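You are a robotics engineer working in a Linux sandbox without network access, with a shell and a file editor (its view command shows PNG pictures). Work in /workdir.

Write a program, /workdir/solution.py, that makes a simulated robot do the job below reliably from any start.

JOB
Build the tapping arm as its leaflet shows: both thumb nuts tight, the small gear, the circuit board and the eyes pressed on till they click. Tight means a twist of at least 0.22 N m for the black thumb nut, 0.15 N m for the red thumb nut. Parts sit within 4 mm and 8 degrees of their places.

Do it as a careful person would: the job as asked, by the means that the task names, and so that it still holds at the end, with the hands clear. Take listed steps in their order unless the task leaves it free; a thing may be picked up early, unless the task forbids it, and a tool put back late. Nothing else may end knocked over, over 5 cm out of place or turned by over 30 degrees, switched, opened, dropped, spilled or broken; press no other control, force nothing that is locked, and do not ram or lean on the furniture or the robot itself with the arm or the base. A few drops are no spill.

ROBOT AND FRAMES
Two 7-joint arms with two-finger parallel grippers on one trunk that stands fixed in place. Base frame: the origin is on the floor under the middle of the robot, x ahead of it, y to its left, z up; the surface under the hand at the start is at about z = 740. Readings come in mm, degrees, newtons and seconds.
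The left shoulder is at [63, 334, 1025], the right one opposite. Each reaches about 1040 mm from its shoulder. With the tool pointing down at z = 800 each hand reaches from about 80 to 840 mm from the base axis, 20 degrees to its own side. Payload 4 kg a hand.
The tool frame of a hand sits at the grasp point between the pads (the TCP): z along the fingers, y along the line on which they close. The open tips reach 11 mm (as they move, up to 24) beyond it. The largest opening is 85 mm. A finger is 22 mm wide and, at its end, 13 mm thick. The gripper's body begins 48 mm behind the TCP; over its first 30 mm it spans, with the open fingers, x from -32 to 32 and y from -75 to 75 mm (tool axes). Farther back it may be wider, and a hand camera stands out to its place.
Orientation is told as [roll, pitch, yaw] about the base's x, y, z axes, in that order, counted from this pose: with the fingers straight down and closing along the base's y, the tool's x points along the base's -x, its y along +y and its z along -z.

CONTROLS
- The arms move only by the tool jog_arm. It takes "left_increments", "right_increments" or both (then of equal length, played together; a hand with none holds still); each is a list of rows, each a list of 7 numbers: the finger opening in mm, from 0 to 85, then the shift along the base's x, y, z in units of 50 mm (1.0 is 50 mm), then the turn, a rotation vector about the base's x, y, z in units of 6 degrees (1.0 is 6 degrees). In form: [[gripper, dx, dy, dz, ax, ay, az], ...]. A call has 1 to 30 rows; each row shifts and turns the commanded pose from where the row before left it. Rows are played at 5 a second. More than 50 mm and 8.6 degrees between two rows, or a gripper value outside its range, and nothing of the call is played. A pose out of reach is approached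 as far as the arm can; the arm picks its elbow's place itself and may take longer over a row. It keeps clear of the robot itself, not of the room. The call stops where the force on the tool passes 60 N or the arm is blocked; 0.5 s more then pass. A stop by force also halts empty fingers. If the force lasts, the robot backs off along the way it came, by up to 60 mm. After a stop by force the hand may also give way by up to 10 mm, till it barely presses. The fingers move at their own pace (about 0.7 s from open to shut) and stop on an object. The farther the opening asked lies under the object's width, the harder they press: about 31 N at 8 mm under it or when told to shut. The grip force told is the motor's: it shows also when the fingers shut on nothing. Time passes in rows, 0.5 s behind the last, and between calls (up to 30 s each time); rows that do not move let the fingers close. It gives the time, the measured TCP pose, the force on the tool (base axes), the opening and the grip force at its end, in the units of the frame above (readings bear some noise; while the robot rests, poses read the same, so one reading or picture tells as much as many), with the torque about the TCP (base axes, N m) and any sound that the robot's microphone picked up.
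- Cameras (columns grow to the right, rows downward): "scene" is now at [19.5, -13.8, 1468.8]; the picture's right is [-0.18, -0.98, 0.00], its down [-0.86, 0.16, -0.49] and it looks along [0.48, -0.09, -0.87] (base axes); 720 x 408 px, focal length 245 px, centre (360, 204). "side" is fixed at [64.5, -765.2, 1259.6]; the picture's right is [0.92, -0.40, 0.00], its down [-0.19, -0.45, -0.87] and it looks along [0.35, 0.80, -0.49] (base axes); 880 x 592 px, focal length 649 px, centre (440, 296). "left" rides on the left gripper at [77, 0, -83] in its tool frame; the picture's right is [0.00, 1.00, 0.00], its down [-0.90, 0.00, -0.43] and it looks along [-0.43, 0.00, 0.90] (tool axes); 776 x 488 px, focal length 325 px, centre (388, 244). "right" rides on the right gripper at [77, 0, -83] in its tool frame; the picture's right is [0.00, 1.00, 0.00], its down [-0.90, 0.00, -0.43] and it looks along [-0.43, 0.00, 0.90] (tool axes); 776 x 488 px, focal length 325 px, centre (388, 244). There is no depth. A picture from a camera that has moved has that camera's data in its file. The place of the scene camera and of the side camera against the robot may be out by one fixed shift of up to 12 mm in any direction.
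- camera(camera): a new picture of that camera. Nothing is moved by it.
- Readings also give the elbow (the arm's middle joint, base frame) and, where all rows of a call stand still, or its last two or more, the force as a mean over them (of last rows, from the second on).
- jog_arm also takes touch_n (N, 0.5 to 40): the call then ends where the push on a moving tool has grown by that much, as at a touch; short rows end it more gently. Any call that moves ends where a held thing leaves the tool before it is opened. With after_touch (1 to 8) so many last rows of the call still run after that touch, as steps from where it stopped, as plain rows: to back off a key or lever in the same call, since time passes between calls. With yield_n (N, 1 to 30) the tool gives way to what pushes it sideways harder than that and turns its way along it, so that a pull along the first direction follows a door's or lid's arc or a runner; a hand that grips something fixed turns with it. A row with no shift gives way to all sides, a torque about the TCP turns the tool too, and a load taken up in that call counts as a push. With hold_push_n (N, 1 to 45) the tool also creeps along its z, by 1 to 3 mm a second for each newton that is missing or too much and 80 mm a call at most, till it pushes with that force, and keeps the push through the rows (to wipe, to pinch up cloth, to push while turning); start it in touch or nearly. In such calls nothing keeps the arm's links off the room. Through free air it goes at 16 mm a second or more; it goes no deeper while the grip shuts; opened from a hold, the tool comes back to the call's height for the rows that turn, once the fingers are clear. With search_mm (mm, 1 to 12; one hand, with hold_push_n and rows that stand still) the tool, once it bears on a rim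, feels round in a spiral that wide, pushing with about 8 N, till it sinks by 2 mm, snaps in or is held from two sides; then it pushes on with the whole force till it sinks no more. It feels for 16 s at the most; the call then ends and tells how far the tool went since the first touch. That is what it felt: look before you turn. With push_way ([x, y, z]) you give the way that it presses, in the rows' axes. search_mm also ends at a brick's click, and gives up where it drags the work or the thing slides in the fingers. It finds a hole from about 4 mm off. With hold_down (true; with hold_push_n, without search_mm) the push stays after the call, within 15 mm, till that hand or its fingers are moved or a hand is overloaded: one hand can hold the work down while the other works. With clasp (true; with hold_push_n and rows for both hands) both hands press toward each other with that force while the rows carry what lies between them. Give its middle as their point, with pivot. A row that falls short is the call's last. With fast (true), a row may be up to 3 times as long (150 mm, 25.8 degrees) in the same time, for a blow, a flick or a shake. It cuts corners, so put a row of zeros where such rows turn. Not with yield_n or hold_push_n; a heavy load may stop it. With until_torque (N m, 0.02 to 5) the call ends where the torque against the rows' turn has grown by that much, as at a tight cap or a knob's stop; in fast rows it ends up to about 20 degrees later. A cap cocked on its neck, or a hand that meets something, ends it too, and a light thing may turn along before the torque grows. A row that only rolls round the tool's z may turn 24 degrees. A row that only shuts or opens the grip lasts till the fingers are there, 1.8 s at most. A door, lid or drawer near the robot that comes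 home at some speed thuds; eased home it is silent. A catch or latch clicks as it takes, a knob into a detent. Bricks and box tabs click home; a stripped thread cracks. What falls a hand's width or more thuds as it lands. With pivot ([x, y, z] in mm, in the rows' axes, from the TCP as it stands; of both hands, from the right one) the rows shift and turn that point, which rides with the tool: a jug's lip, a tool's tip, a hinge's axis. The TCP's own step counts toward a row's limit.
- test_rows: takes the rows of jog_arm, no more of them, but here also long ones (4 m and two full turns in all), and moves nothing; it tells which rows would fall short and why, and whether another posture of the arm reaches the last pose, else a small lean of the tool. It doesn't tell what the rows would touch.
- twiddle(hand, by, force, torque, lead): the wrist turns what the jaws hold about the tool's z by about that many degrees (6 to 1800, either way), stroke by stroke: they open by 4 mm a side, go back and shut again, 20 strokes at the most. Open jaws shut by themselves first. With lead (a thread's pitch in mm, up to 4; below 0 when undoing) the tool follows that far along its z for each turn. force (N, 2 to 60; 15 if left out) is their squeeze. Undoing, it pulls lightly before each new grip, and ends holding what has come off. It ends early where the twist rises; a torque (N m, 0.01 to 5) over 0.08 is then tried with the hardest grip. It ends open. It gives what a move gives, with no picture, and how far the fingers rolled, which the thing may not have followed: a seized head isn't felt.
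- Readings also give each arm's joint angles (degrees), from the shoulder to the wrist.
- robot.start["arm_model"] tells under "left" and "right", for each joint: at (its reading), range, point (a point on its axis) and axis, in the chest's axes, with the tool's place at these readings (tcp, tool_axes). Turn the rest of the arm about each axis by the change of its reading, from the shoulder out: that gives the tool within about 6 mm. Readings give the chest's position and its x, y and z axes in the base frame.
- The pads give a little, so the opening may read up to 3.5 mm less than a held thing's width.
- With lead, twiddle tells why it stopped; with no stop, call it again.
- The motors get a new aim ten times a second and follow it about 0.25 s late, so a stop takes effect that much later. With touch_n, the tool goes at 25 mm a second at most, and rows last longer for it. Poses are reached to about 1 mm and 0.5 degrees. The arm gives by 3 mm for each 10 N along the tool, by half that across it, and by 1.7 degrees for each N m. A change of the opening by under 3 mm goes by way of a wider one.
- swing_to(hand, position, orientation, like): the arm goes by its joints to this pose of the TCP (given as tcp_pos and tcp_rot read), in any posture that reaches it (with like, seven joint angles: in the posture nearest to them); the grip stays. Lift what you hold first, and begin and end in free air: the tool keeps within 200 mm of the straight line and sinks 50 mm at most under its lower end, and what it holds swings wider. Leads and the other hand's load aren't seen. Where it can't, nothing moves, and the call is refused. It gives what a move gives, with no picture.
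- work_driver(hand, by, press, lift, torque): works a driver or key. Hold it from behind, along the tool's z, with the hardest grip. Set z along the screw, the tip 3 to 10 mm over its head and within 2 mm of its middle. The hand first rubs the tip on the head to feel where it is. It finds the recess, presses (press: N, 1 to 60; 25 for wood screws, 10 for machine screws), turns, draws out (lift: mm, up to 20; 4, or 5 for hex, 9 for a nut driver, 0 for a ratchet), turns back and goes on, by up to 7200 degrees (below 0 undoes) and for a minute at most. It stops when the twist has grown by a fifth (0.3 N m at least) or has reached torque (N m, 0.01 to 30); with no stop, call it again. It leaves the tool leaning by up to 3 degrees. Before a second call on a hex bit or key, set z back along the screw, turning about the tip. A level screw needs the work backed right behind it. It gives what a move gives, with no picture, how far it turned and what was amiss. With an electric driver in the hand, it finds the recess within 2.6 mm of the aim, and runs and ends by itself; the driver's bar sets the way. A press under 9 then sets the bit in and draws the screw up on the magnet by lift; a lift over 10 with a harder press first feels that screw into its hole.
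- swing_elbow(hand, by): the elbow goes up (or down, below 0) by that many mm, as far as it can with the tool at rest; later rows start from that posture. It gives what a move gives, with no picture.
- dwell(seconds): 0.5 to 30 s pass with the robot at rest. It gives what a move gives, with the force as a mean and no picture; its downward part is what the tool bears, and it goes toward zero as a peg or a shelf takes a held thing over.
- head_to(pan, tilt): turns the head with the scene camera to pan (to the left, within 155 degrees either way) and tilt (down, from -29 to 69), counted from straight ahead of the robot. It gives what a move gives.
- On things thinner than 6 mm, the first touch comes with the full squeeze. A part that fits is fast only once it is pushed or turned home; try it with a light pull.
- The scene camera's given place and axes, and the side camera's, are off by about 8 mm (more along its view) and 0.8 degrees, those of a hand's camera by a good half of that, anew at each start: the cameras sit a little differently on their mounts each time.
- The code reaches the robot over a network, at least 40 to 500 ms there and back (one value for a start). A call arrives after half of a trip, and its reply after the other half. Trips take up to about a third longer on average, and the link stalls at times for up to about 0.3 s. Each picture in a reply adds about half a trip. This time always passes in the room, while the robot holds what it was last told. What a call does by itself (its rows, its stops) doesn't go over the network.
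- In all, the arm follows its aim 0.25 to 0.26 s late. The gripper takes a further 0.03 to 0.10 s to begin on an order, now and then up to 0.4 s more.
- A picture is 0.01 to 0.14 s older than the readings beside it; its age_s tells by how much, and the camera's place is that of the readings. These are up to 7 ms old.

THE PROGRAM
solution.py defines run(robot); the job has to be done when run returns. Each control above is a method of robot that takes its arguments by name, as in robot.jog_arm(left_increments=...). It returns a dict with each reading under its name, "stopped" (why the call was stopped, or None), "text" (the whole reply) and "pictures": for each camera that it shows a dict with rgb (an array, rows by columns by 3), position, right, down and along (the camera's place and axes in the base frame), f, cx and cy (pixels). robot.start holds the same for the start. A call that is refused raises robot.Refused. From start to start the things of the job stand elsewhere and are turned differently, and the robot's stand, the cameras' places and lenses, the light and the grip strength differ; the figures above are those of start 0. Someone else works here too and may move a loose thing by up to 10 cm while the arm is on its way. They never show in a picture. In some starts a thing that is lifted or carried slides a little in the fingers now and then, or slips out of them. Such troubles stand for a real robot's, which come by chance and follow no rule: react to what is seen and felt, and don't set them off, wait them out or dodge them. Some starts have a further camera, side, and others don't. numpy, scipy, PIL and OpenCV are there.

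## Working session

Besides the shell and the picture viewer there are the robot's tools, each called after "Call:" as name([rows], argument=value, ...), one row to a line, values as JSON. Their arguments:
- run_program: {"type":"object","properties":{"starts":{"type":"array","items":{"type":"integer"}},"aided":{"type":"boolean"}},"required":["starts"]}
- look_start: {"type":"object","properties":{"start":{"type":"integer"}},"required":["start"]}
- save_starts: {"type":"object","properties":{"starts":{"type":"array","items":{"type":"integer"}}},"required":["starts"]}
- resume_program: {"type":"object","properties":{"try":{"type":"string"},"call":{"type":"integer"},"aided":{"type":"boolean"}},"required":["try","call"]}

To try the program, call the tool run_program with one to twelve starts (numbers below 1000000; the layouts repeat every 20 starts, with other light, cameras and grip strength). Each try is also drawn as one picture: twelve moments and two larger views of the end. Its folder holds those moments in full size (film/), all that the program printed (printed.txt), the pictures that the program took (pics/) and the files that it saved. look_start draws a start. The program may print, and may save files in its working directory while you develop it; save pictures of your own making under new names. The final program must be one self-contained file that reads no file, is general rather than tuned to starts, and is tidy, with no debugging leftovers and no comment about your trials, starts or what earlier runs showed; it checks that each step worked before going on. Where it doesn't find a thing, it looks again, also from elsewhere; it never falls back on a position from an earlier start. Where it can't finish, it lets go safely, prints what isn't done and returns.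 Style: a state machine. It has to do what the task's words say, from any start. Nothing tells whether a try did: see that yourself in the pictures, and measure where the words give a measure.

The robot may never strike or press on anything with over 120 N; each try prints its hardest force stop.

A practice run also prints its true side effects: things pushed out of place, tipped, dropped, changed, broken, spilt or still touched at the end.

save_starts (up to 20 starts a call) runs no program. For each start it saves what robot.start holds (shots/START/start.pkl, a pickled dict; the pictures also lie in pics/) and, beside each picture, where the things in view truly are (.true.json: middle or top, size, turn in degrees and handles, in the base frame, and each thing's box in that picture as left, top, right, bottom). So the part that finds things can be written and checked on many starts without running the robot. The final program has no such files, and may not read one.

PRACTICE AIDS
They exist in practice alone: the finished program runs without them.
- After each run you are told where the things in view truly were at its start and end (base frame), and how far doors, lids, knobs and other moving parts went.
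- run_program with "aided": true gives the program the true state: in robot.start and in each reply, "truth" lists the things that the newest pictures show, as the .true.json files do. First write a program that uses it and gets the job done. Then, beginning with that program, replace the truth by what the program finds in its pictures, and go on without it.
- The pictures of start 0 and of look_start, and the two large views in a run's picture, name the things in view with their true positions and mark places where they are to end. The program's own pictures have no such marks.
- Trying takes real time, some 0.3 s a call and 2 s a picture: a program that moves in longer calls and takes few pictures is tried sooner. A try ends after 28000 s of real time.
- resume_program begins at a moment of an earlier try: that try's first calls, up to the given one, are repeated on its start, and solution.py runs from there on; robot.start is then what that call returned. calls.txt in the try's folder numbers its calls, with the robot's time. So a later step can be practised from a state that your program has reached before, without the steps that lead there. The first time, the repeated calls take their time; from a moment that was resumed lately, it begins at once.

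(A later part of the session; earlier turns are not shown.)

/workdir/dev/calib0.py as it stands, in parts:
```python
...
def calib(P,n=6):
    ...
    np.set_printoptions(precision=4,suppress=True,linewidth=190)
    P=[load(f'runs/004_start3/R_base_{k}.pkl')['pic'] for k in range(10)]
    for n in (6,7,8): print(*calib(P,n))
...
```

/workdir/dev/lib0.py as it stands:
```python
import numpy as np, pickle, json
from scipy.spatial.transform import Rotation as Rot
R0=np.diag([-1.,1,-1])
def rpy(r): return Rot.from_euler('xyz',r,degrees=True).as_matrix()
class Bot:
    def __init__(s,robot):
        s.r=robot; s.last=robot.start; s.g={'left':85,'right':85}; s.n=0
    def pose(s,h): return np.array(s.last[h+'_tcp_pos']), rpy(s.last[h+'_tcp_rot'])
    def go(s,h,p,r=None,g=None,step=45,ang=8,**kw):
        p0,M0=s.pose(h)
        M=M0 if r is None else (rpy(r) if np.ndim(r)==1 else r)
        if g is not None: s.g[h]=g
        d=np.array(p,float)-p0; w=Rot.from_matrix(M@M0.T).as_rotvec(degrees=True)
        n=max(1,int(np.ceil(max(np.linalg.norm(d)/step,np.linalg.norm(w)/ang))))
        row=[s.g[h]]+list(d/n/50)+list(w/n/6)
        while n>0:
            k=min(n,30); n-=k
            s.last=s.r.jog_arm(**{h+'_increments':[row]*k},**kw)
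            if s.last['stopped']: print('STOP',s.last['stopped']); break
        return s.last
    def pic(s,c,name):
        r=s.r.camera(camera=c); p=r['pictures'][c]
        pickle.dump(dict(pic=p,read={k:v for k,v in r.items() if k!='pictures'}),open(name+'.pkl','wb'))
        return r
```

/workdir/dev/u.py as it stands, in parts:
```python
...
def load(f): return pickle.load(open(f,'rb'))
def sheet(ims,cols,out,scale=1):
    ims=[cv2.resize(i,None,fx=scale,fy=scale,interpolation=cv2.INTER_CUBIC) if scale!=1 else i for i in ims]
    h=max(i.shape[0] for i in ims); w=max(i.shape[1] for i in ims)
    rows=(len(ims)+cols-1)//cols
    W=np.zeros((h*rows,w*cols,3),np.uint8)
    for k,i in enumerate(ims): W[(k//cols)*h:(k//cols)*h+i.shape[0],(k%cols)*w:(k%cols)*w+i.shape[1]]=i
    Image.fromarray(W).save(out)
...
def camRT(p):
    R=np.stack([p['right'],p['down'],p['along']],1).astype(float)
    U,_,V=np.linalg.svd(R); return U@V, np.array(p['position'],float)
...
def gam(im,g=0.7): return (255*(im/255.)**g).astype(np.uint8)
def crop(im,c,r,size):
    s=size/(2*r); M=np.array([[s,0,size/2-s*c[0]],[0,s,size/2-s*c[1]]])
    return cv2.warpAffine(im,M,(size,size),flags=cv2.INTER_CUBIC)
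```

```bash
cd /workdir; mkdir -p src; cat > src/10_geom.py <<'E'
# --------------------------------------------------------------------------
# Frames and solids (mm and degrees; a pose is a 4 x 4 matrix)
# --------------------------------------------------------------------------

def pose(position=(0, 0, 0), axes=None, yaw=0.0):
    T = np.eye(4)
    c, s = math.cos(math.radians(yaw)), math.sin(math.radians(yaw))
    T[:3, :3] = [[c, -s, 0], [s, c, 0], [0, 0, 1]] if axes is None else axes
    T[:3, 3] = position
    return T


def turn(rotation_vector):
    return Rotation.from_rotvec(np.radians(rotation_vector)).as_matrix()


def turn_between(A, B):
    """Rotation vector (base axes) that takes the axes of pose A to those of B."""
    return np.degrees(Rotation.from_matrix(B[:3, :3] @ A[:3, :3].T).as_rotvec())


def inverse(T):
    return pose(-T[:3, :3].T @ T[:3, 3], T[:3, :3].T)


def apply(T, points):
    return np.asarray(points, float) @ T[:3, :3].T + T[:3, 3]


def shifted(T, by):
    return pose(T[:3, 3] + by, T[:3, :3])


def nudged(T, six):
    """T after a shift (first three) and a turn (last three) in its own axes."""
    return T @ pose(six[:3], turn(six[3:]))


def yaw_of(T):
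    return math.degrees(math.atan2(T[1, 0], T[0, 0]))


def tilt_of(T):
    return math.degrees(math.acos(np.clip(T[2, 2], -1, 1)))


def wrap(angle, period=360.0):
    return (angle + period / 2) % period - period / 2


def unit(v):
    v = np.asarray(v, float)
    return v / np.maximum(np.linalg.norm(v, axis=-1, keepdims=True), 1e-9)


def circle(radius, centre=(0, 0)):
    count = int(np.clip(radius * 5 + 0.37, 20, 64))
    a = np.arange(count) * 2 * np.pi / count
    return np.c_[np.cos(a), np.sin(a)] * radius + centre


def rectangle(length, width, centre=(0, 0)):
    return np.array([[-1, -1], [1, -1], [1, 1], [-1, 1]]) * [length / 2, width / 2] + centre


def star(teeth, tip, root, tip_share, root_share):
    """Outline of a gear or a thumb nut, with a tooth on the x axis."""
    a = np.array([-tip_share / 2, tip_share / 2, 0.5 - root_share / 2, 0.5 + root_share / 2])
    a = (np.arange(teeth)[:, None] + a).ravel() * 2 * np.pi / teeth
    return np.c_[np.cos(a), np.sin(a)] * np.tile([tip, tip, root, root], teeth)[:, None]


def along_outline(outline, z, step):
    """Points on a closed outline at height z, their tangents and outward normals."""
    points, tangents = [], []
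    for a, b in zip(outline, np.roll(outline, -1, 0)):
        count = max(1, int(np.linalg.norm(b - a) / step + 0.37))
        points.append(a + (b - a) * ((np.arange(count) + 0.5) / count)[:, None])
        tangents.append(np.tile(unit(b - a), (count, 1)))
    p, t = np.vstack(points), np.vstack(tangents)
    zero = np.zeros(len(p))
    return np.c_[p, zero + z], np.c_[t, zero], np.c_[t[:, 1], -t[:, 0], zero]


class Solid:
    """An upright box or cylinder. `edges` names those that show in a picture:
    t for the top rim, b for the bottom rim, s for the sides."""

    def __init__(self, round_, centre, half, colour, edges):
        self.round, self.colour, self.edges = round_, colour, edges
        self.centre, self.half = np.array(centre, float), np.array(half, float)

    def outline(self):
        if self.round:
            return circle(self.half[0], self.centre[:2])
        return rectangle(*(2 * self.half[:2]), self.centre[:2])

    def corners(self):
        rim = self.outline()
        return np.vstack([np.c_[rim, np.full(len(rim), self.centre[2] + s * self.half[2])]
                          for s in (-1, 1)])

    def distance(self, points):
        """Signed distance of points from the surface."""
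        p = points - self.centre
        if self.round:
            q = np.stack([np.hypot(p[..., 0], p[..., 1]), np.abs(p[..., 2])], -1) - self.half[1:]
        else:
            q = np.abs(p) - self.half
        return np.sqrt((np.maximum(q, 0) ** 2).sum(-1)) + np.minimum(q.max(-1), 0)

    def hides(self, points, eye, swell):
        """Which points the solid, grown by `swell`, hides from the eye."""
        p, d, half = points - self.centre, eye - points, self.half + swell
        d = np.where(np.abs(d) < 1e-9, 1e-9, d)
        ta, tb = (-half - p) / d, (half - p) / d
        enter, leave = np.minimum(ta, tb).max(1), np.maximum(ta, tb).min(1)
        if self.round:
            a, b = (d[:, :2] ** 2).sum(1), (p[:, :2] * d[:, :2]).sum(1)
            root = np.sqrt(np.maximum(b * b - a * ((p[:, :2] ** 2).sum(1) - half[0] ** 2), 0))
            enter, leave = np.maximum(enter, (-b - root) / a), np.minimum(leave, (-b + root) / a)
        return (leave > np.maximum(enter, 0)) & (enter < 1)


def box(length, width, z0, z1, colour, at=(0, 0), edges="tbs"):
    return Solid(False, (*at, (z0 + z1) / 2), (length / 2, width / 2, (z1 - z0) / 2), colour, edges)


def cylinder(diameter, z0, z1, colour, at=(0, 0), edges="tbs"):
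    radius = diameter / 2
    return Solid(True, (*at, (z0 + z1) / 2), (radius, radius, (z1 - z0) / 2), colour, edges)


class Shape:
    """Solids plus marks: level outlines (holes, labels, teeth) as (outline, z)."""

    def __init__(self, solids, marks=(), step=1.5):
        self.solids, self.step = solids, step
        self.corners = np.vstack([s.corners() for s in solids])
        self.low, self.high = self.corners.min(0), self.corners.max(0)
        self.radius = np.hypot(*self.corners[:, :2].T).max()
        self.middle = (self.low + self.high) / 2
        rims = []
        for s in solids:
            for key, side in (("t", 1), ("b", -1)):
                if key in s.edges:
                    p, t, out = along_outline(s.outline(), s.centre[2] + side * s.half[2], step)
                    rims.append((p, t, 0.3 * (out - [0, 0, side])))
        for outline, z in marks:
            p, t, _ = along_outline(outline, z, step)
            rims.append((p, t, np.tile([0, 0, 0.3], (len(p), 1))))
        self.rims = rims

    def edges(self, eye):
        """Edge points as seen from the eye, their tangents, and a point just off each."""
        found = list(self.rims)
        for s in self.solids:
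            if "s" not in s.edges:
                continue
            feet = s.outline()
            if s.round:
                way = eye[:2] - s.centre[:2]
                spread = math.acos(min(1.0, s.half[0] / max(np.linalg.norm(way), 1e-9)))
                a = math.atan2(way[1], way[0]) + np.array([spread, -spread])
                feet = s.centre[:2] + s.half[0] * np.c_[np.cos(a), np.sin(a)]
            count = max(1, int(2 * s.half[2] / self.step + 0.37))
            z = s.centre[2] + s.half[2] * ((2 * np.arange(count) + 1) / count - 1)
            p = np.c_[np.repeat(feet, count, 0), np.tile(z, len(feet))]
            found.append((p, np.tile([0.0, 0, 1], (len(p), 1)), 0.3 * unit((p - s.centre) * [1, 1, 0])))
        p, t, off = (np.vstack(column) for column in zip(*found))
        return p, t, p + off

    def distance(self, points):
        return np.min([s.distance(points) for s in self.solids], 0)

    def hides(self, points, eye, swell=0.0):
        return np.any([s.hides(points, eye, swell) for s in self.solids], 0)


E
cat > src/00_head.py <<'E'
import itertools
import math

import cv2
import numpy as np
from scipy.spatial.transform import Rotation


E
cat > dev/dims.py <<'E'
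import sys; sys.path.insert(0,'dev')
from u import *
exec(open('src/00_head.py').read()+open('src/10_geom.py').read())
class View:
    def __init__(s,p,hand):
        s.hand=hand; s.rgb=p['rgb']; R,t=camRT(p); s.given=pose(t,R); s.f=p['f']; s.c=np.array([p['cx']-.5,p['cy']-.5])
        im=cv2.GaussianBlur(s.rgb.astype(np.float32),(0,0),0.6)
        s.gx=cv2.Scharr(im,-1,1,0)/32; s.gy=cv2.Scharr(im,-1,0,1)/32
    def project(s,X,mount):
        q=apply(inverse(nudged(s.given,mount)),X); return q[...,:2]/q[...,2:]*s.f+s.c
    def search(s,uv,n,L):
        off=np.arange(-L-.5,L+.51,.5); g=(uv[:,None]+n[:,None]*off[:,None]).astype(np.float32)
        d=cv2.remap(s.gx,g,None,cv2.INTER_CUBIC)*n[:,None,:1]+cv2.remap(s.gy,g,None,cv2.INTER_CUBIC)*n[:,None,1:]
        m=np.linalg.norm(d,axis=2); mid=m[:,1:-1]
        sc=np.where((mid>=m[:,:-2])&(mid>=m[:,2:]),mid*np.exp(-.5*(off[1:-1]/(0.7*L))**2),0)
        k=sc.argmax(1)+1; i=np.arange(len(k)); a,b,c=m[i,k-1],m[i,k],m[i,k+1]
        o=off[k]+.25*np.clip((a-c)/np.minimum(a-2*b+c,-1e-6),-2,2)
        return o,np.where(sc.max(1)>0,b,0)
FING=Shape([box(24,30,-30,14,'k',(0,s*56)) for s in (-1,1)]+[box(42,130+40,-100,-22,'k')])
CAM=pose([77,0,-83],np.array([[0,1,0],[-.9028,0,-.43],[-.43,0,.9028]]).T)
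def visible(v,shape,T,mount):
    C=nudged(v.given,mount); eye=apply(inverse(T),C[:3,3]); p,t,o=shape.edges(eye)
    X=apply(T,p); uv=v.project(X,mount); tt=v.project(apply(T,p+.1*t),mount)-uv
    tool=inverse(v.given@inverse(CAM))
    ok=~shape.hides(o,eye)&(uv>4).all(1)&(uv<[771,483]).all(1)&~FING.hides(apply(tool,X),apply(tool,C[:3,3]),1)
    ok&=np.linalg.norm(tt,axis=1)>0.03
    return ok,uv,unit(tt)[:,::-1]*[1,-1]
def solve(views,build,x,free,sig={},Ls=(5,4,3,3,2,2,1.5,1.5,1.5),verbose=True):
    """build(x)->(shape,T); mounts in x as Rm0..5, Lm0..5"""
    x=dict(x); x0=dict(x); mt=lambda x,v:np.array([x[f'{v.hand}m{i}'] for i in range(6)])
    def P(x):
        sh,T=build(x); out=[]
        for v in views:
            m=mt(x,v); eye=apply(inverse(T),nudged(v.given,m)[:3,3]); out.append(v.project(apply(T,sh.edges(eye)[0]),m))
        return np.vstack(out)
    for L in Ls:
        sh,T=build(x); OK=[];N=[];O=[];W=[]
        for v in views:
            ok,uv,n=visible(v,sh,T,mt(x,v)); o,g=v.search(np.clip(uv,-50,900),n,L); OK.append(ok);N.append(n);O.append(o);W.append(np.clip((g-1.5)/5,0,1))
        ok,n,o,w=map(np.concatenate,(OK,N,O,W)); w=w*ok/(1+(o/(0.35*L))**2)**2
        p0=P(x); J=[]
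        for k in free:
            for h in (1e-3,-1e-3):
                y=dict(x); y[k]+=h; p1=P(y)
                if p1.shape==p0.shape: break
            J.append(((p1-p0)*n).sum(1)/h)
        J=np.array(J).T; pr=np.array([1/sig.get(k,30)**2 for k in free])
        H=J.T@(J*w[:,None])/.3**2+np.diag(pr); d=np.linalg.solve(H,J.T@(w*o)/.3**2-pr*np.array([x[k]-x0[k] for k in free]))
        for k,dd in zip(free,d): x[k]+=dd
    sd=np.sqrt(np.diag(np.linalg.inv(H)))
    if verbose: print('n',ok.sum(),'w %.0f'%w.sum(),'rms %.2f'%np.sqrt((w*o*o).sum()/w.sum()),' '.join(f'{k}={x[k]:.2f}' +(f'({s:.1f})' if s>.15 else '') for k,s in zip(free,sd)))
    return x
def draw(v,build,x,size=600,r=None):
    sh,T=build(x); m=np.array([x[f'{v.hand}m{i}'] for i in range(6)]); ok,uv,n=visible(v,sh,T,m)
    a=v.project(apply(T,sh.corners),m); c=(a.max(0)+a.min(0))/2; r=r or (a.max(0)-a.min(0)).max()*.55
    im=gam(crop(v.rgb,c,r,size),.6); s=size/2/r
    for p in uv[ok]: cv2.circle(im,tuple(np.round(((p-c)*s+size/2)*16).astype(int)),12,(0,255,255),-1,cv2.LINE_AA,4)
    return im[::-1,::-1]
def LV(n,run='004_start3'): return View(load(f'runs/{run}/{n}.pkl')['pic'],n[0])
E
cat > dev/ortho.py <<'E'
from dims import *
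v=LV('R_base_1'); m=np.array([-2.25,-.33,2.96,-.16,-.16,.1]); T=pose([355,-110,740],yaw=-90)
ims=[]
for n in ('R_base_1','R_base_0'):
  v=LV(n); s=5
  U,V=np.meshgrid(np.arange(-130,130,1/s),-np.arange(-80,80,1/s))
  uv=v.project(apply(T,np.stack([U,V,U*0+12],-1)),m).astype(np.float32)
  im=gam(cv2.remap(v.rgb,uv,None,cv2.INTER_CUBIC),.55)
  for u in range(-120,121,20): cv2.line(im,((u+130)*s,0),((u+130)*s,10),(255,255,0)); cv2.putText(im,str(u),((u+130)*s-12,25),0,.45,(255,255,0))
  for w in range(-60,61,20): cv2.line(im,(0,(80-w)*s),(10,(80-w)*s),(255,255,0)); cv2.putText(im,str(w),(12,(80-w)*s+4),0,.45,(255,255,0))
  ims.append(im)
sheet(ims,1,'dev/t.png')
E
python3 dev/ortho.py
```

```text
(no output)
```

View /workdir/dev/t.png

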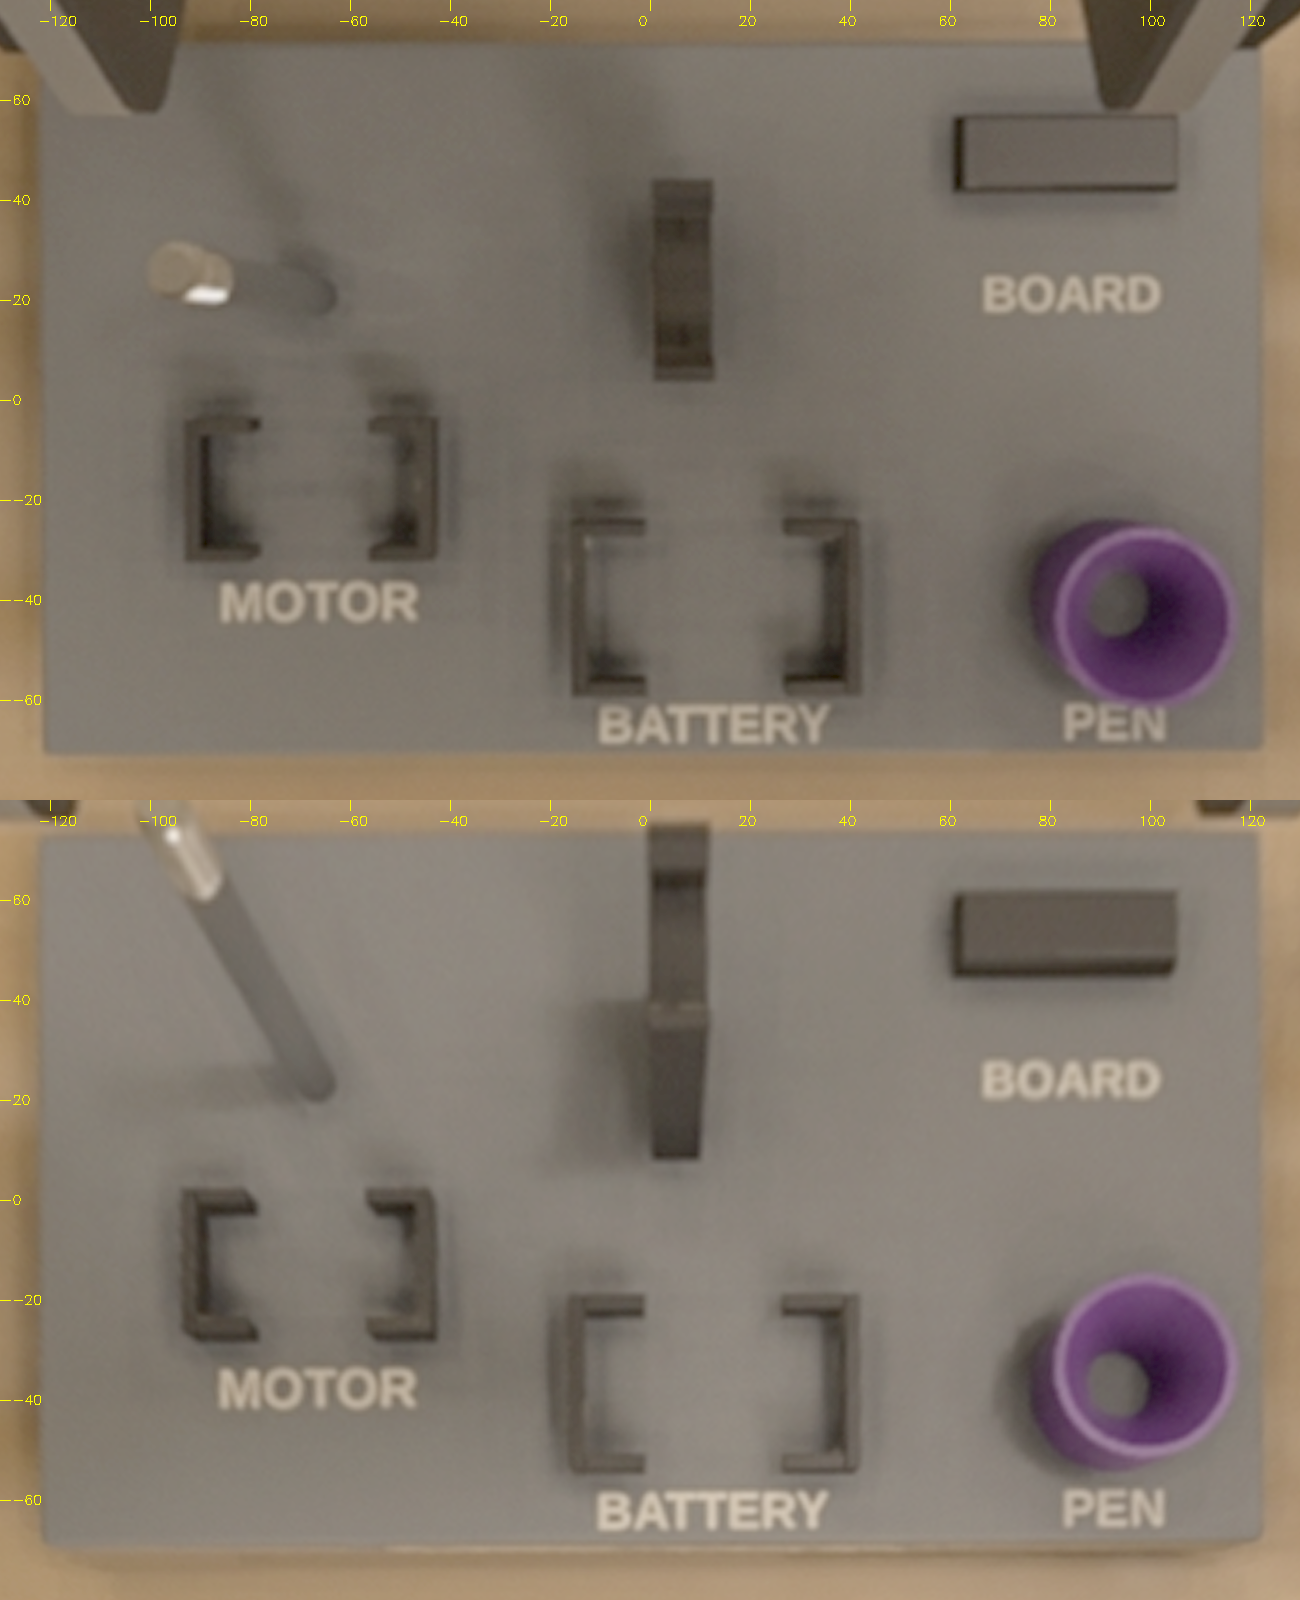

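```bash
cd /workdir; cat > dev/fitbase.py <<'E'
from dims import *
def cradle(cu,cv,a,b,t,gap,z0,z1):
    S=[]
    for s in (-1,1):
        S.append(box(t,b+2*t,z0,z1,'k',(cu+s*(a+t)/2,cv)))
        l=(a-gap)/2
        for r in (-1,1): S.append(box(l,t,z0,z1,'k',(cu+s*(gap+l)/2,cv+r*(b+t)/2)))
    return S
def build(x):
    g=type('G',(),x); z=g.pz
    S=[box(g.L,g.W,0,z,'g',edges='t'),cylinder(g.pd,z,g.ph,'s',(g.pu,g.pv),'s'),cylinder(g.ptd,g.ph,g.ph2,'s',(g.pu,g.pv),'ts'),
       box(g.fl,g.fw,z,g.fh,'k',(g.fu,g.fv)),*[box(g.fl,g.ft,g.fh,g.fh2,'k',(g.fu,g.fv+s*(g.fw-g.ft)/2)) for s in (-1,1)],
       box(g.sl,g.sw,z,g.sh,'k',(g.su,g.sv)),cylinder(g.cd,z,g.ch,'p',(g.cu,g.cv)),
       *cradle(g.mu,g.mv,g.ma,g.mb,g.t,g.mg,z,g.mh),*cradle(g.bu,g.bv,g.ba,g.bb,g.t,g.bg,z,g.bh)]
    return Shape(S,step=2),pose([g.x,g.y,g.z],yaw=g.yaw)
x=dict(x=355,y=-110,z=740,yaw=-90,L=240,W=140,pz=16,pd=8,ph=89,ptd=6,ph2=91.5,pu=-66,pv=20,fl=10,fw=33,fh=55,ft=5,fh2=66,fu=4.5,fv=20,sl=42,sw=14,sh=20,su=80,sv=48,cd=32,ch=32,cu=90,cv=-40,
  mu=-66,mv=-17,ma=42,mb=22,t=3,mg=22,mh=22,bu=12,bv=-40,ba=50,bb=28,bg=27,bh=22)
for h,m in (('R',[-2.25,-.33,2.96,-.16,-.16,.1]),('L',[3.2,-6.4,-13.8,-.07,.15,.25])):
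    for i in range(6): x[f'{h}m{i}']=m[i]
if __name__=='__main__':
    VR=[LV(f'R_base_{k}') for k in range(10)]; VL=[LV(f'L_base_{k}') for k in (0,1,2,3)]
    Rm=[f'Rm{i}' for i in range(6)]; Lm=[f'Lm{i}' for i in range(6)]
    x=solve(VR,build,x,['x','y','yaw','pz','ch','mh','bh','sh']+Rm,Ls=(5,4,3,3))
    dims=[k for k in x if k not in Rm+Lm+['z']]
    x=solve(VR,build,x,dims+Rm,sig={k:2 for k in dims},Ls=(4,3,3,2,2,2))
    x=solve(VL,build,x,Lm,Ls=(8,6,4,3,2))
    x=solve(VR+VL,build,x,dims+Rm+Lm,sig={k:2 for k in dims},Ls=(2,2,1.5,1.5))
    pickle.dump(x,open('dev/base_x.pkl','wb'))
    sheet([draw(v,build,x,900) for v in (VR[0],VL[3])],2,'dev/t.png')
E
time python3 dev/fitbase.py
```

```text
n 10683 w 5611 rms 0.53 x=355.46 y=-110.37 yaw=-89.60 pz=17.01 ch=32.21 mh=22.97 bh=23.32 sh=17.28 Rm0=-2.08 Rm1=-0.37 Rm2=2.21 Rm3=-0.13 Rm4=-0.19 Rm5=-0.21
n 10354 w 5887 rms 0.32 x=355.69 y=-110.17 yaw=-89.79 L=239.24(0.3) W=139.59(0.2) pz=17.19 pd=7.79 ph=89.00(2.0) ptd=6.12 ph2=91.52 pu=-65.15 pv=20.06 fl=9.31 fw=31.54 fh=56.62 ft=4.64 fh2=65.33 fu=4.97 fv=19.97 sl=43.05 sw=15.48 sh=17.28(2.0) su=80.62 sv=47.49 cd=31.73 ch=32.90 cu=89.30 cv=-40.08 mu=-65.10 mv=-16.96 ma=41.78 mb=21.87 t=2.63 mg=22.57 mh=25.32 bu=11.98 bv=-40.09 ba=49.89 bb=27.89 bg=26.49 bh=24.40 Rm0=-1.92 Rm1=-0.18 Rm2=2.93(0.3) Rm3=-0.11 Rm4=-0.24 Rm5=0.13
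n 4135 w 1000 rms 0.49 Lm0=4.94 Lm1=-6.56 Lm2=-9.41 Lm3=-0.20 Lm4=-0.19 Lm5=-0.03
n 14659 w 6093 rms 0.28 x=355.73 y=-110.23 yaw=-89.60 L=239.21 W=139.65 pz=17.15 pd=7.78 ph=89.00(2.0) ptd=6.09 ph2=91.46 pu=-65.16 pv=20.01 fl=9.33 fw=31.43 fh=56.65 ft=4.62 fh2=65.56 fu=4.94 fv=19.93 sl=42.81 sw=15.55 sh=17.28(2.0) su=80.62 sv=47.42 cd=31.67 ch=33.03 cu=89.20 cv=-40.08 mu=-65.07 mv=-17.02 ma=41.78 mb=21.85 t=2.58 mg=22.55 mh=25.44 bu=11.93 bv=-40.10 ba=49.89 bb=27.89 bg=26.50 bh=24.45 Rm0=-2.28 Rm1=-0.27 Rm2=2.98(0.2) Rm3=-0.14 Rm4=-0.16 Rm5=-0.04 Lm0=3.74 Lm1=-6.79 Lm2=-9.33(0.2) Lm3=-0.23 Lm4=0.03 Lm5=-0.13
real	0m55.256s
user	0m54.246s
sys	0m0.634s
```

View /workdir/dev/t.png

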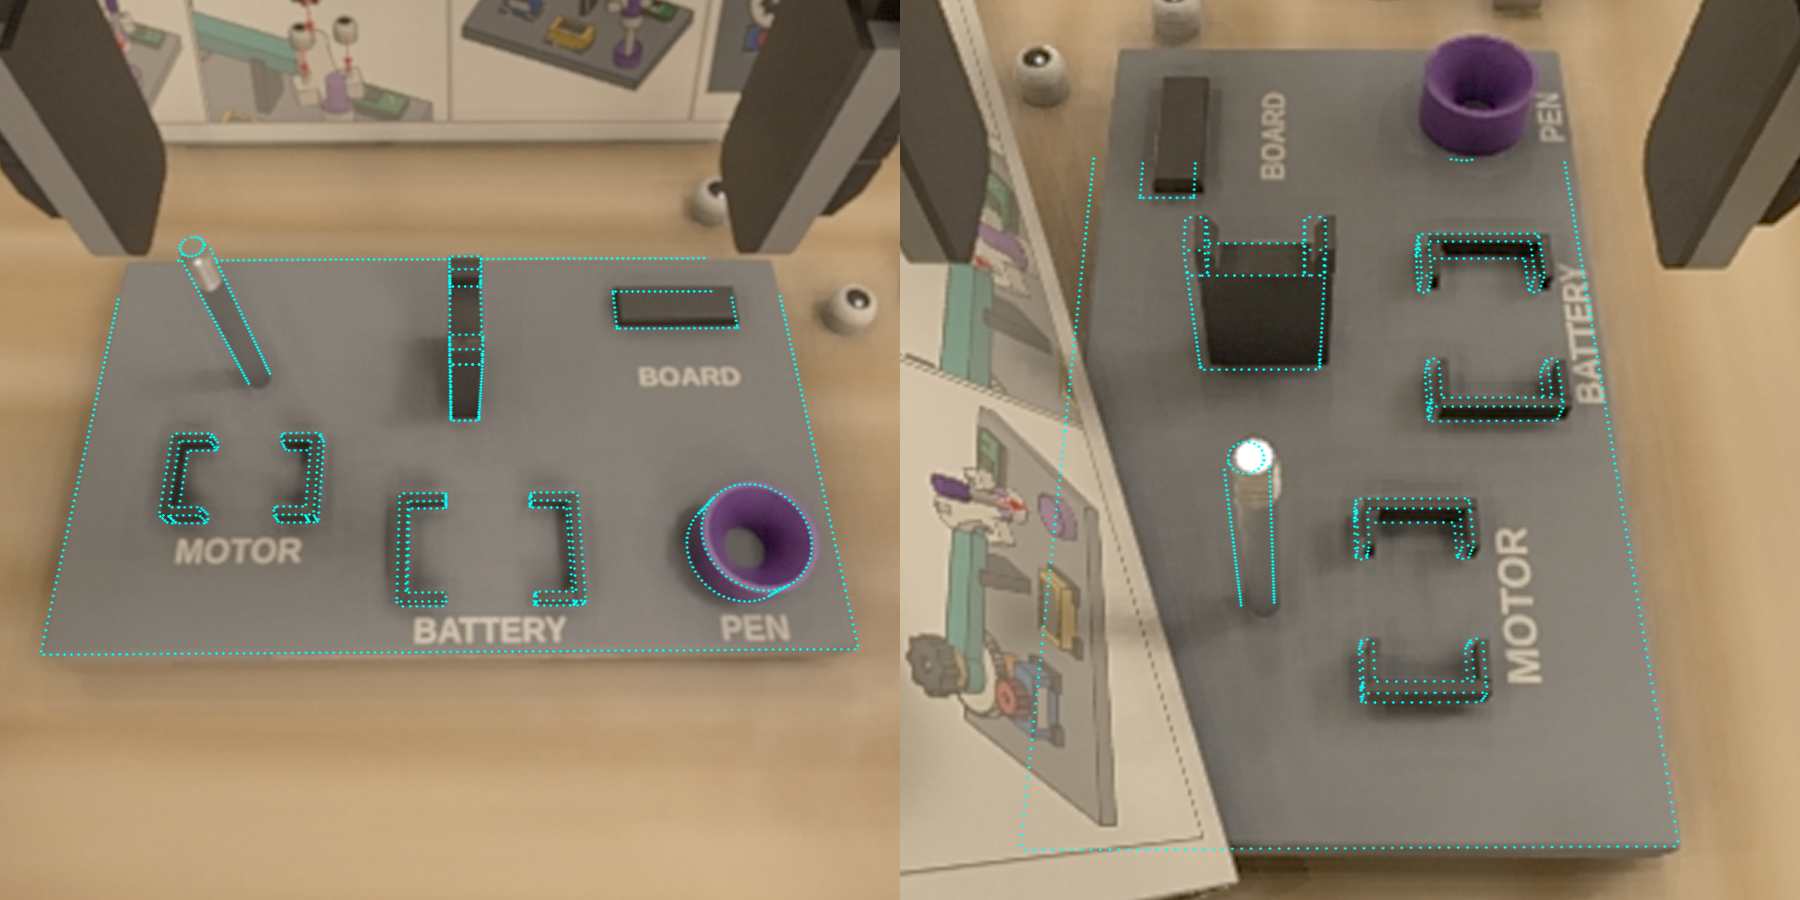

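```bash
cd /workdir; cat dev/lib0.py > solution.py; cat >> solution.py <<'E'
def run(robot):
    b=Bot(robot)
    def pr(h,t=''): print(t,b.last['clock'],b.last[h+'_tcp_pos'],b.last[h+'_tcp_rot'],b.last[h+'_ft_force'],b.last[h+'_width'],b.last[h+'_joint angles'],(b.last['stopped'] or '')[:60])
    def at(h,p,r,name):
        b.go(h,p,r); b.last=robot.jog_arm(**{h+'_increments':[[b.g[h],0,0,0,0,0,0]]}); pr(h,name); b.pic(h,name)
    def look(h,tgt,yaw,pitch,dist,name,roll=0):
        M=rpy([roll,pitch,yaw]); T=M@R0
        off=T@np.array([77,0,-83.]); al=T@np.array([-0.43,0,0.9])
        at(h,np.array(tgt)-al*dist-off,M,name)
    b.go('left',[350,400,1100])
    for h,sg in (('right',-1),('left',1)):
        H=h[0].upper(); k=0
        for p,r in [([430,40,1000],[0,0,0]),([430,-90,900],[0,0,0]),([430,170,900],[0,0,0]),([470,40,870],[0,0,0]),([490,40,880],[0,25,0]),([330,40,860],[0,-30,0]),
                    ([440,40+sg*-20,900],[0,0,sg*45]),([455,40+sg*-20,880],[0,0,sg*90]),([400,40+sg*-80,890],[0,-20,sg*90]),([440,40+sg*30,890],[0,20,sg*100]),([440,40,900],[0,15,sg*150])]:
            at(h,p,r,f'{H}_base_{k}'); k+=1
        b.go(h,[420,40,950],[0,0,sg*80]); b.go(h,[420,sg*130,950],[0,0,0])
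        if h=='right':
            L=[('forearm',[482,-202,750],165),('eye',[364,-167,747],150),('rnut',[421,-130,746],150),('bnut',[393,-226,747],150),('tapper',[455,-290,800],170)]
        else:
            L=[('gear',[435,225,745],150),('board',[331,210,746],150),('battery',[385,322,749],160),('ring',[465,313,744],150)]
        for n,c,d in L:
            for j,(yaw,pitch) in enumerate([(0,22),(0,-30),(sg*70,-10)]):
                look(h,c,yaw,pitch,d+(35 if pitch<0 else 10),f'{H}_{n}_{j}')
            b.go(h,b.pose(h)[0]*[1,1,0]+[0,0,900],[0,0,0])
        if h=='right':
            at(h,[560,-260,900],[0,0,0],'R_teal_0'); at(h,[520,-260,860],[0,-25,0],'R_teal_1')
            b.go(h,[450,-280,1000],[0,0,0])
            at(h,[500,-280,1100],[0,10,0],'R_room_0'); at(h,[500,-480,1100],[0,10,0],'R_room_1'); at(h,[400,-480,1000],[0,-25,0],'R_room_2'); at(h,[400,-280,1000],[0,-25,-30],'R_room_3')
            b.go(h,[400,-450,1050],[0,0,0])
        else:
            at(h,[530,300,860],[0,0,0],'L_motor_0'); at(h,[500,240,830],[0,-15,0],'L_motor_1'); at(h,[620,335,860],[0,-5,0],'L_sgear_0');at(h,[580,335,840],[0,-25,0],'L_sgear_1')
            b.go(h,[450,300,1000],[0,0,0])
            at(h,[500,280,1100],[0,10,0],'L_room_0'); at(h,[500,430,1150],[0,10,0],'L_room_1'); at(h,[400,300,1050],[0,-25,30],'L_room_2'); at(h,[480,250,1000],[0,-20,80],'L_room_3')
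            b.go(h,[400,300,1050],[0,0,0])
    h='right'
    b.go(h,[350,-280,900],[0,0,0])
    for g in (85,70,55,40,30,20,10,0):
        b.go(h,[335,-270,775],[0,0,0],g=g)
        b.last=robot.jog_arm(right_increments=[[g,0,0,0,0,0,0]]*3)
        b.pic(h,f'R_fing_{g}')
        b.last=robot.jog_arm(right_increments=[[g,0,0,-0.02,0,0,0]]*30,touch_n=3); pr(h,f'touch {g}')
        b.last=robot.dwell(seconds=0.5); pr(h,'  dw')
    b.go(h,[335,-270,875],[0,0,0],g=85)
    b.pic('side','side_a'); b.go(h,[335,-270,875],[0,0,-90],g=40);b.pic('side','side_b')
E
```

```text
(no output)
```

Call:
run_program(starts=[14])

```text
start 14: the program ran to its end; ended at 291 s after 252 calls; force stops 0; side effects: none; picture: runs/005_start14/film.png
truly, at the start (base frame, mm): arm base middle [455.0, 40.0, 786.0], turned -90.0 degrees; blue motor middle [549.0, 202.0, 759.0], turned -89.0 degrees; yellow battery middle [385.0, 322.0, 749.0], turned -15.0 degrees; orange spacer middle [716.0, 336.0, 754.0], turned 120.0 degrees; big white gear middle [435.0, 225.0, 745.0], turned 60.0 degrees; teal upper arm middle [636.0, -217.0, 759.0], turned 170.0 degrees; brass ring middle [465.0, 313.0, 744.0], turned 141.0 degrees; white forearm middle [482.0, -202.0, 750.0], turned -90.0 degrees; purple tapper middle [455.0, -290.0, 790.0], turned -90.0 degrees; small red gear middle [650.0, 333.0, 746.0], turned -15.0 degrees; green circuit board middle [331.0, 210.0, 746.0], turned 126.0 degrees; black thumb nut middle [393.0, -226.0, 747.0], turned -80.0 degrees; red thumb nut middle [421.0, -130.0, 746.0], turned -42.0 degrees; googly eye middle [380.0, -359.0, 747.0], turned 55.0 degrees; googly eye middle [364.0, -167.0, 747.0], turned -111.0 degrees; lid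 middle [550.0, 620.0, 908.0], turned -95.0 degrees
truly, at the end (base frame, mm): arm base middle [455.0, 40.0, 786.0], turned -90.0 degrees; blue motor middle [549.0, 202.0, 759.0], turned -89.0 degrees; yellow battery middle [385.0, 322.0, 749.0], turned -15.0 degrees; orange spacer middle [716.0, 336.0, 754.0], turned 120.0 degrees; big white gear middle [435.0, 225.0, 745.0], turned 60.0 degrees; teal upper arm middle [636.0, -217.0, 759.0], turned 170.0 degrees; brass ring middle [465.0, 313.0, 744.0], turned 141.0 degrees; white forearm middle [482.0, -202.0, 750.0], turned -90.0 degrees; purple tapper middle [455.0, -290.0, 790.0], turned -90.0 degrees; small red gear middle [650.0, 333.0, 746.0], turned -15.0 degrees; green circuit board middle [331.0, 210.0, 746.0], turned 126.0 degrees; black thumb nut middle [393.0, -226.0, 747.0], turned -80.0 degrees; red thumb nut middle [421.0, -130.0, 746.0], turned -42.0 degrees; googly eye middle [380.0, -359.0, 747.0], turned 55.0 degrees; googly eye middle [364.0, -167.0, 747.0], turned -111.0 degrees; blue lead middle [427.0, -455.0, 743.0]
 0.7, 0.5] 85.3 [-137.0, -24.0, -149.0, 91.4, -171.6, -69.4, -96.9] 
touch 85 234.2 [334.5, -269.8, 750.8] [0.0, -0.2, -0.3] [-0.2, 0.9, 1.0] 85.2 [-18.5, 43.6, -42.7, 136.7, 75.2, 29.0, 91.3] stopped in row 27 (right hand): the force on the tool change
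  dw 235.3 [334.5, -269.9, 750.9] [0.0, -0.2, -0.4] [0.1, -0.3, -0.2] 85.2 [-18.5, 43.6, -42.7, 136.7, 75.2, 29.0, 91.2] 
touch 70 242.4 [334.8, -270.1, 756.4] [0.0, 0.2, 0.2] [-0.2, 0.5, 0.8] 70.7 [-19.4, 43.0, -44.0, 136.2, 71.9, 29.9, 95.0] stopped in row 22 (right hand): the force on the tool change
  dw 243.6 [334.9, -270.0, 756.4] [0.0, 0.2, 0.2] [0.0, 0.3, 1.0] 70.7 [-19.4, 43.0, -44.0, 136.2, 71.9, 29.9, 95.0] 
touch 55 250.3 [334.8, -270.1, 759.9] [0.0, 0.0, 0.2] [-0.3, -0.7, -0.1] 55.1 [-19.8, 42.4, -44.4, 136.2, 70.9, 30.0, 95.9] stopped in row 17 (right hand): the force on the tool change
  dw 251.4 [335.0, -270.0, 759.9] [0.0, 0.0, 0.2] [0.5, 0.4, -1.3] 55.1 [-19.8, 42.3, -44.4, 136.2, 70.9, 30.0, 95.9] 
touch 40 257.6 [334.8, -269.4, 762.4] [0.0, 0.0, -0.3] [0.6, 1.0, -0.3] 40.5 [-19.9, 41.9, -44.7, 136.1, 69.8, 30.1, 96.2] stopped in row 14 (right hand): the force on the tool change
  dw 258.7 [335.0, -269.5, 762.5] [0.0, -0.1, -0.3] [-0.8, 0.7, -0.1] 40.5 [-19.9, 41.9, -44.7, 136.1, 69.8, 30.1, 96.2] 
touch 30 264.8 [334.8, -270.5, 763.5] [0.0, 0.0, 0.2] [-0.2, -0.3, 0.8] 30.5 [-20.3, 41.8, -45.0, 136.2, 69.4, 30.2, 97.3] stopped in row 13 (right hand): the force on the tool change
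  dw 265.9 [334.9, -270.5, 763.5] [0.0, 0.0, 0.2] [0.2, -0.5, 0.6] 30.5 [-20.3, 41.8, -45.0, 136.1, 69.4, 30.2, 97.2] 
touch 20 271.8 [334.6, -270.0, 764.1] [0.0, 0.0, 0.2] [-0.4, -0.4, 0.4] 20.5 [-20.3, 41.6, -45.0, 136.1, 69.1, 30.2, 97.5] stopped in row 13 (right hand): the force on the tool change
  dw 272.9 [334.7, -270.0, 764.1] [0.0, 0.0, 0.2] [-0.1, -0.8, 0.0] 20.5 [-20.2, 41.6, -45.0, 136.1, 69.1, 30.2, 97.4] 
touch 10 278.9 [335.8, -270.3, 764.5] [0.0, 0.0, -0.3] [-0.1, 0.3, -0.4] 10.5 [-20.2, 41.6, -44.9, 136.0, 68.8, 30.2, 97.4] stopped in row 13 (right hand): the force on the tool change
  dw 280.0 [335.8, -270.3, 764.5] [0.0, 0.0, -0.3] [-0.7, 0.5, -1.1] 10.5 [-20.2, 41.6, -44.9, 136.0, 68.8, 30.2, 97.4] 
touch 0 285.6 [334.6, -269.5, 763.8] [0.0, 0.1, 0.2] [-0.6, 0.2, 0.6] 0.4 [-20.0, 41.6, -44.8, 136.1, 68.9, 30.1, 97.6] stopped in row 14 (right hand): the force on the tool change
  dw 286.7 [334.6, -269.5, 763.8] [0.0, 0.1, 0.2] [-0.1, -0.7, 0.1] 0.4 [-20.0, 41.6, -44.8, 136.1, 68.9, 30.1, 97.6]
```

```bash
cd /workdir
grep -E "^(L_|R_)" runs/005_start14/printed.txt | awk '{printf "%s ",$1; for(i=3;i<=8;i++)printf "%s",$i; printf " ";for(i=13;i<=NF;i++)printf "%s",$i; print ""}' | grep -E "base|room"
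cat > dev/fitbase2.py <<'E'
from fitbase import *
x=pickle.load(open('dev/base_x.pkl','rb')); x.update(x=455,y=40,yaw=-90,sh=21,su=80,sv=48,sl=42,sw=14,ph=88.5)
import calib0
run='005_start14'
V={}
for h in 'RL':
    P=[load(f'runs/{run}/{h}_base_{k}.pkl')['pic'] for k in range(11)]
    c=calib0.calib(P); print(h,c[0][:3],np.degrees(c[0][3:]),*c[1:]); c7=calib0.calib(P,8); print(c7[0],c7[4])
    for i in range(6): x[f'{h}m{i}']=c[0][i]*(1 if i<3 else 57.3)
    V[h]=[LV(f'{h}_base_{k}',run) for k in range(11)]
Rm=[f'Rm{i}' for i in range(6)]; Lm=[f'Lm{i}' for i in range(6)]
dims=[k for k in x if k not in Rm+Lm+['z','ph']]
for h,m in (('R',Rm),('L',Lm)):
    x=solve(V[h],build,x,['x','y','yaw','z']+m,Ls=(4,3,3,2,2,1.5,1.5)); x['z']=740
x=solve(V['R']+V['L'],build,x,dims+Rm+Lm,sig={k:2 for k in dims},Ls=(2,2,1.5,1.5,1.5,1.5))
pickle.dump(x,open('dev/base_x2.pkl','wb'))
sheet([draw(v,build,x,900) for v in (V['R'][5],V['L'][8])],2,'dev/t.png')
E
time python3 dev/fitbase2.py
```

```text
R_base_0 [430.7,39.5,1000.2][0.0,0.0,0.0] [44.6,31.2,-0.3,72.6,0.1,76.2,135.2]
R_base_1 [429.5,-89.8,899.9][0.0,0.0,0.0] [33.1,26.9,0.3,100.4,-0.2,52.7,147.4]
R_base_2 [430.0,170.8,898.7][0.0,0.0,0.1] [53.6,49.7,0.4,56.7,-0.3,73.6,126.8]
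R_base_3 [469.3,38.7,870.6][0.0,0.0,0.0] [41.8,41.7,-0.2,78.7,0.2,59.6,138.0]
R_base_4 [491.0,40.0,879.9][-0.3,25.0,-0.4] [31.9,60.9,-4.4,42.2,-10.0,97.8,145.4]
R_base_5 [329.3,40.0,859.9][-0.1,-30.0,0.3] [94.4,32.3,30.4,116.7,28.3,26.4,86.2]
R_base_6 [439.9,60.6,900.0][0.3,-0.1,-45.0] [54.4,39.0,15.3,78.8,-10.7,63.2,97.4]
R_base_7 [455.4,60.0,879.8][-0.2,0.1,-90.0] [58.5,43.1,26.0,77.6,-19.8,63.9,60.1]
R_base_8 [399.2,120.3,890.4][0.2,-19.8,-90.2] [69.2,56.9,29.5,50.4,-11.3,92.1,42.3]
R_base_9 [440.8,10.4,889.9][-0.1,19.5,-100.1] [42.5,28.9,13.3,104.1,-34.2,39.4,73.6]
R_base_10 [440.4,38.3,899.9][0.1,15.4,-149.8] [73.4,32.9,40.4,100.4,-27.8,40.8,8.8]
R_room_0 [500.5,-279.5,1100.5][-0.3,10.2,-0.2] [-8.8,28.3,-27.1,63.1,10.1,101.1,164.5]
R_room_1 [500.7,-480.8,1099.6][0.2,10.0,0.1] [-42.4,38.6,-58.4,57.8,31.5,108.0,175.6]
R_room_2 [399.1,-480.0,1000.1][0.2,-25.0,0.0] [-102.5,43.6,-109.6,121.6,52.5,56.7,152.9]
R_room_3 [400.6,-279.4,999.3][-0.3,-25.1,-29.8] [-91.9,0.3,-115.4,122.0,28.7,46.5,108.8]
L_base_0 [429.2,39.7,1001.0][0.0,0.0,0.0] [-102.1,-49.2,-91.2,82.8,-49.4,93.8,-174.1]
L_base_1 [429.2,-54.7,927.3][0.0,0.0,0.0] [-103.5,-79.2,-64.0,77.0,-84.5,117.5,-175.7]
L_base_2 [431.2,169.5,900.3][0.0,0.0,0.0] [-111.8,-67.5,-75.9,105.7,-64.4,96.4,-138.3]
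L_base_3 [469.8,40.8,869.1][0.0,0.0,0.0] [-107.9,-74.0,-80.9,88.7,-74.0,99.1,-160.9]
L_base_4 [489.7,39.7,879.9][-0.3,24.9,-0.1] [-130.2,-69.8,-103.4,56.7,-64.0,115.2,-174.9]
L_base_5 [369.9,40.2,865.1][0.2,-16.2,-0.2] [-80.4,-67.8,-80.6,116.1,-71.1,72.8,-161.0]
L_base_6 [400.1,30.8,880.6][-1.6,-9.4,19.3] [-98.8,-92.0,-52.9,104.5,-84.6,117.1,-175.3]
L_base_7 [400.0,32.4,880.6][-1.6,-9.4,19.8] [-98.9,-92.0,-52.9,104.6,-84.4,117.1,-175.5]
L_base_8 [399.9,33.4,880.7][-1.6,-9.4,19.8] [-98.9,-92.0,-53.0,104.8,-84.3,117.0,-175.3]
L_base_9 [400.1,34.4,880.7][-2.1,-9.2,20.3] [-99.1,-91.8,-53.1,105.2,-84.4,117.0,-175.4]
L_base_10 [400.0,35.5,880.6][-2.1,-9.2,20.3] [-99.1,-91.8,-53.1,105.3,-84.4,117.0,-175.2]
L_room_0 [502.1,285.5,960.8][5.1,-5.1,-0.2] [-169.6,-20.2,-174.8,98.7,-175.5,-56.6,-7.9]
L_room_1 [500.5,314.1,1000.2][5.6,-2.2,0.1] [-173.4,-19.2,-175.0,92.0,-175.7,-66.9,-3.7]
L_room_2 [399.8,301.1,1050.4][0.2,-25.1,30.1] [-143.4,6.3,-162.9,117.1,-154.3,-54.9,-61.8]
L_room_3 [480.6,249.9,999.5][0.1,-20.0,79.8] [-137.0,-24.0,-149.0,91.4,-171.6,-69.4,-96.9]
R [ 4.302 -4.018 -2.23 ] [-0.076 -0.366 -0.293] 3194 1818 0.434 [0.051 0.057 0.077 0.    0.    0.   ]
[ 4.305 -4.036 -2.17  -0.001 -0.006 -0.005 -0.     0.   ] [0.051 0.061 0.174 0.    0.    0.    0.001 0.   ]
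L [ 4.286  0.464 11.559] [-0.188 -0.422 -0.082] 3448 2645 0.221 [0.075 0.082 0.081 0.    0.    0.   ]
[ 4.318  0.364 12.103 -0.004 -0.007 -0.001 -0.002  0.001] [0.075 0.086 0.178 0.    0.    0.    0.001 0.   ]
n 12128 w 5911 rms 0.28 x=455.02 y=40.19 yaw=-89.99 z=740.32 Rm0=4.33 Rm1=-4.41 Rm2=-2.40 Rm3=-0.16 Rm4=-0.39 Rm5=-0.30
n 12148 w 3430 rms 0.35 x=455.11 y=41.62 yaw=-89.88 z=739.35 Lm0=4.87 Lm1=-0.08 Lm2=12.58 Lm3=-0.01 Lm4=-0.57 Lm5=-0.16
n 23877 w 9375 rms 0.29 x=455.35 y=41.02 yaw=-89.97 L=239.06 W=139.41 pz=17.44 pd=7.63 ptd=6.08 ph2=91.88 pu=-64.92 pv=19.91 fl=9.28 fw=31.50 fh=57.40 ft=4.73 fh2=65.93 fu=4.96 fv=19.92 sl=43.01 sw=13.83 sh=21.38 su=79.97 sv=48.02 cd=31.85 ch=33.06 cu=89.31 cv=-39.89 mu=-65.32 mv=-16.78 ma=41.54 mb=21.67 t=2.68 mg=23.08 mh=25.47 bu=11.77 bv=-39.85 ba=49.76 bb=27.85 bg=26.52 bh=24.68 Rm0=4.29 Rm1=-3.65 Rm2=-2.12 Rm3=-0.04 Rm4=-0.26 Rm5=-0.31 Lm0=3.97 Lm1=-0.37 Lm2=11.92 Lm3=-0.18 Lm4=-0.54 Lm5=-0.11
real	1m15.185s
user	1m16.494s
sys	0m2.119s
```

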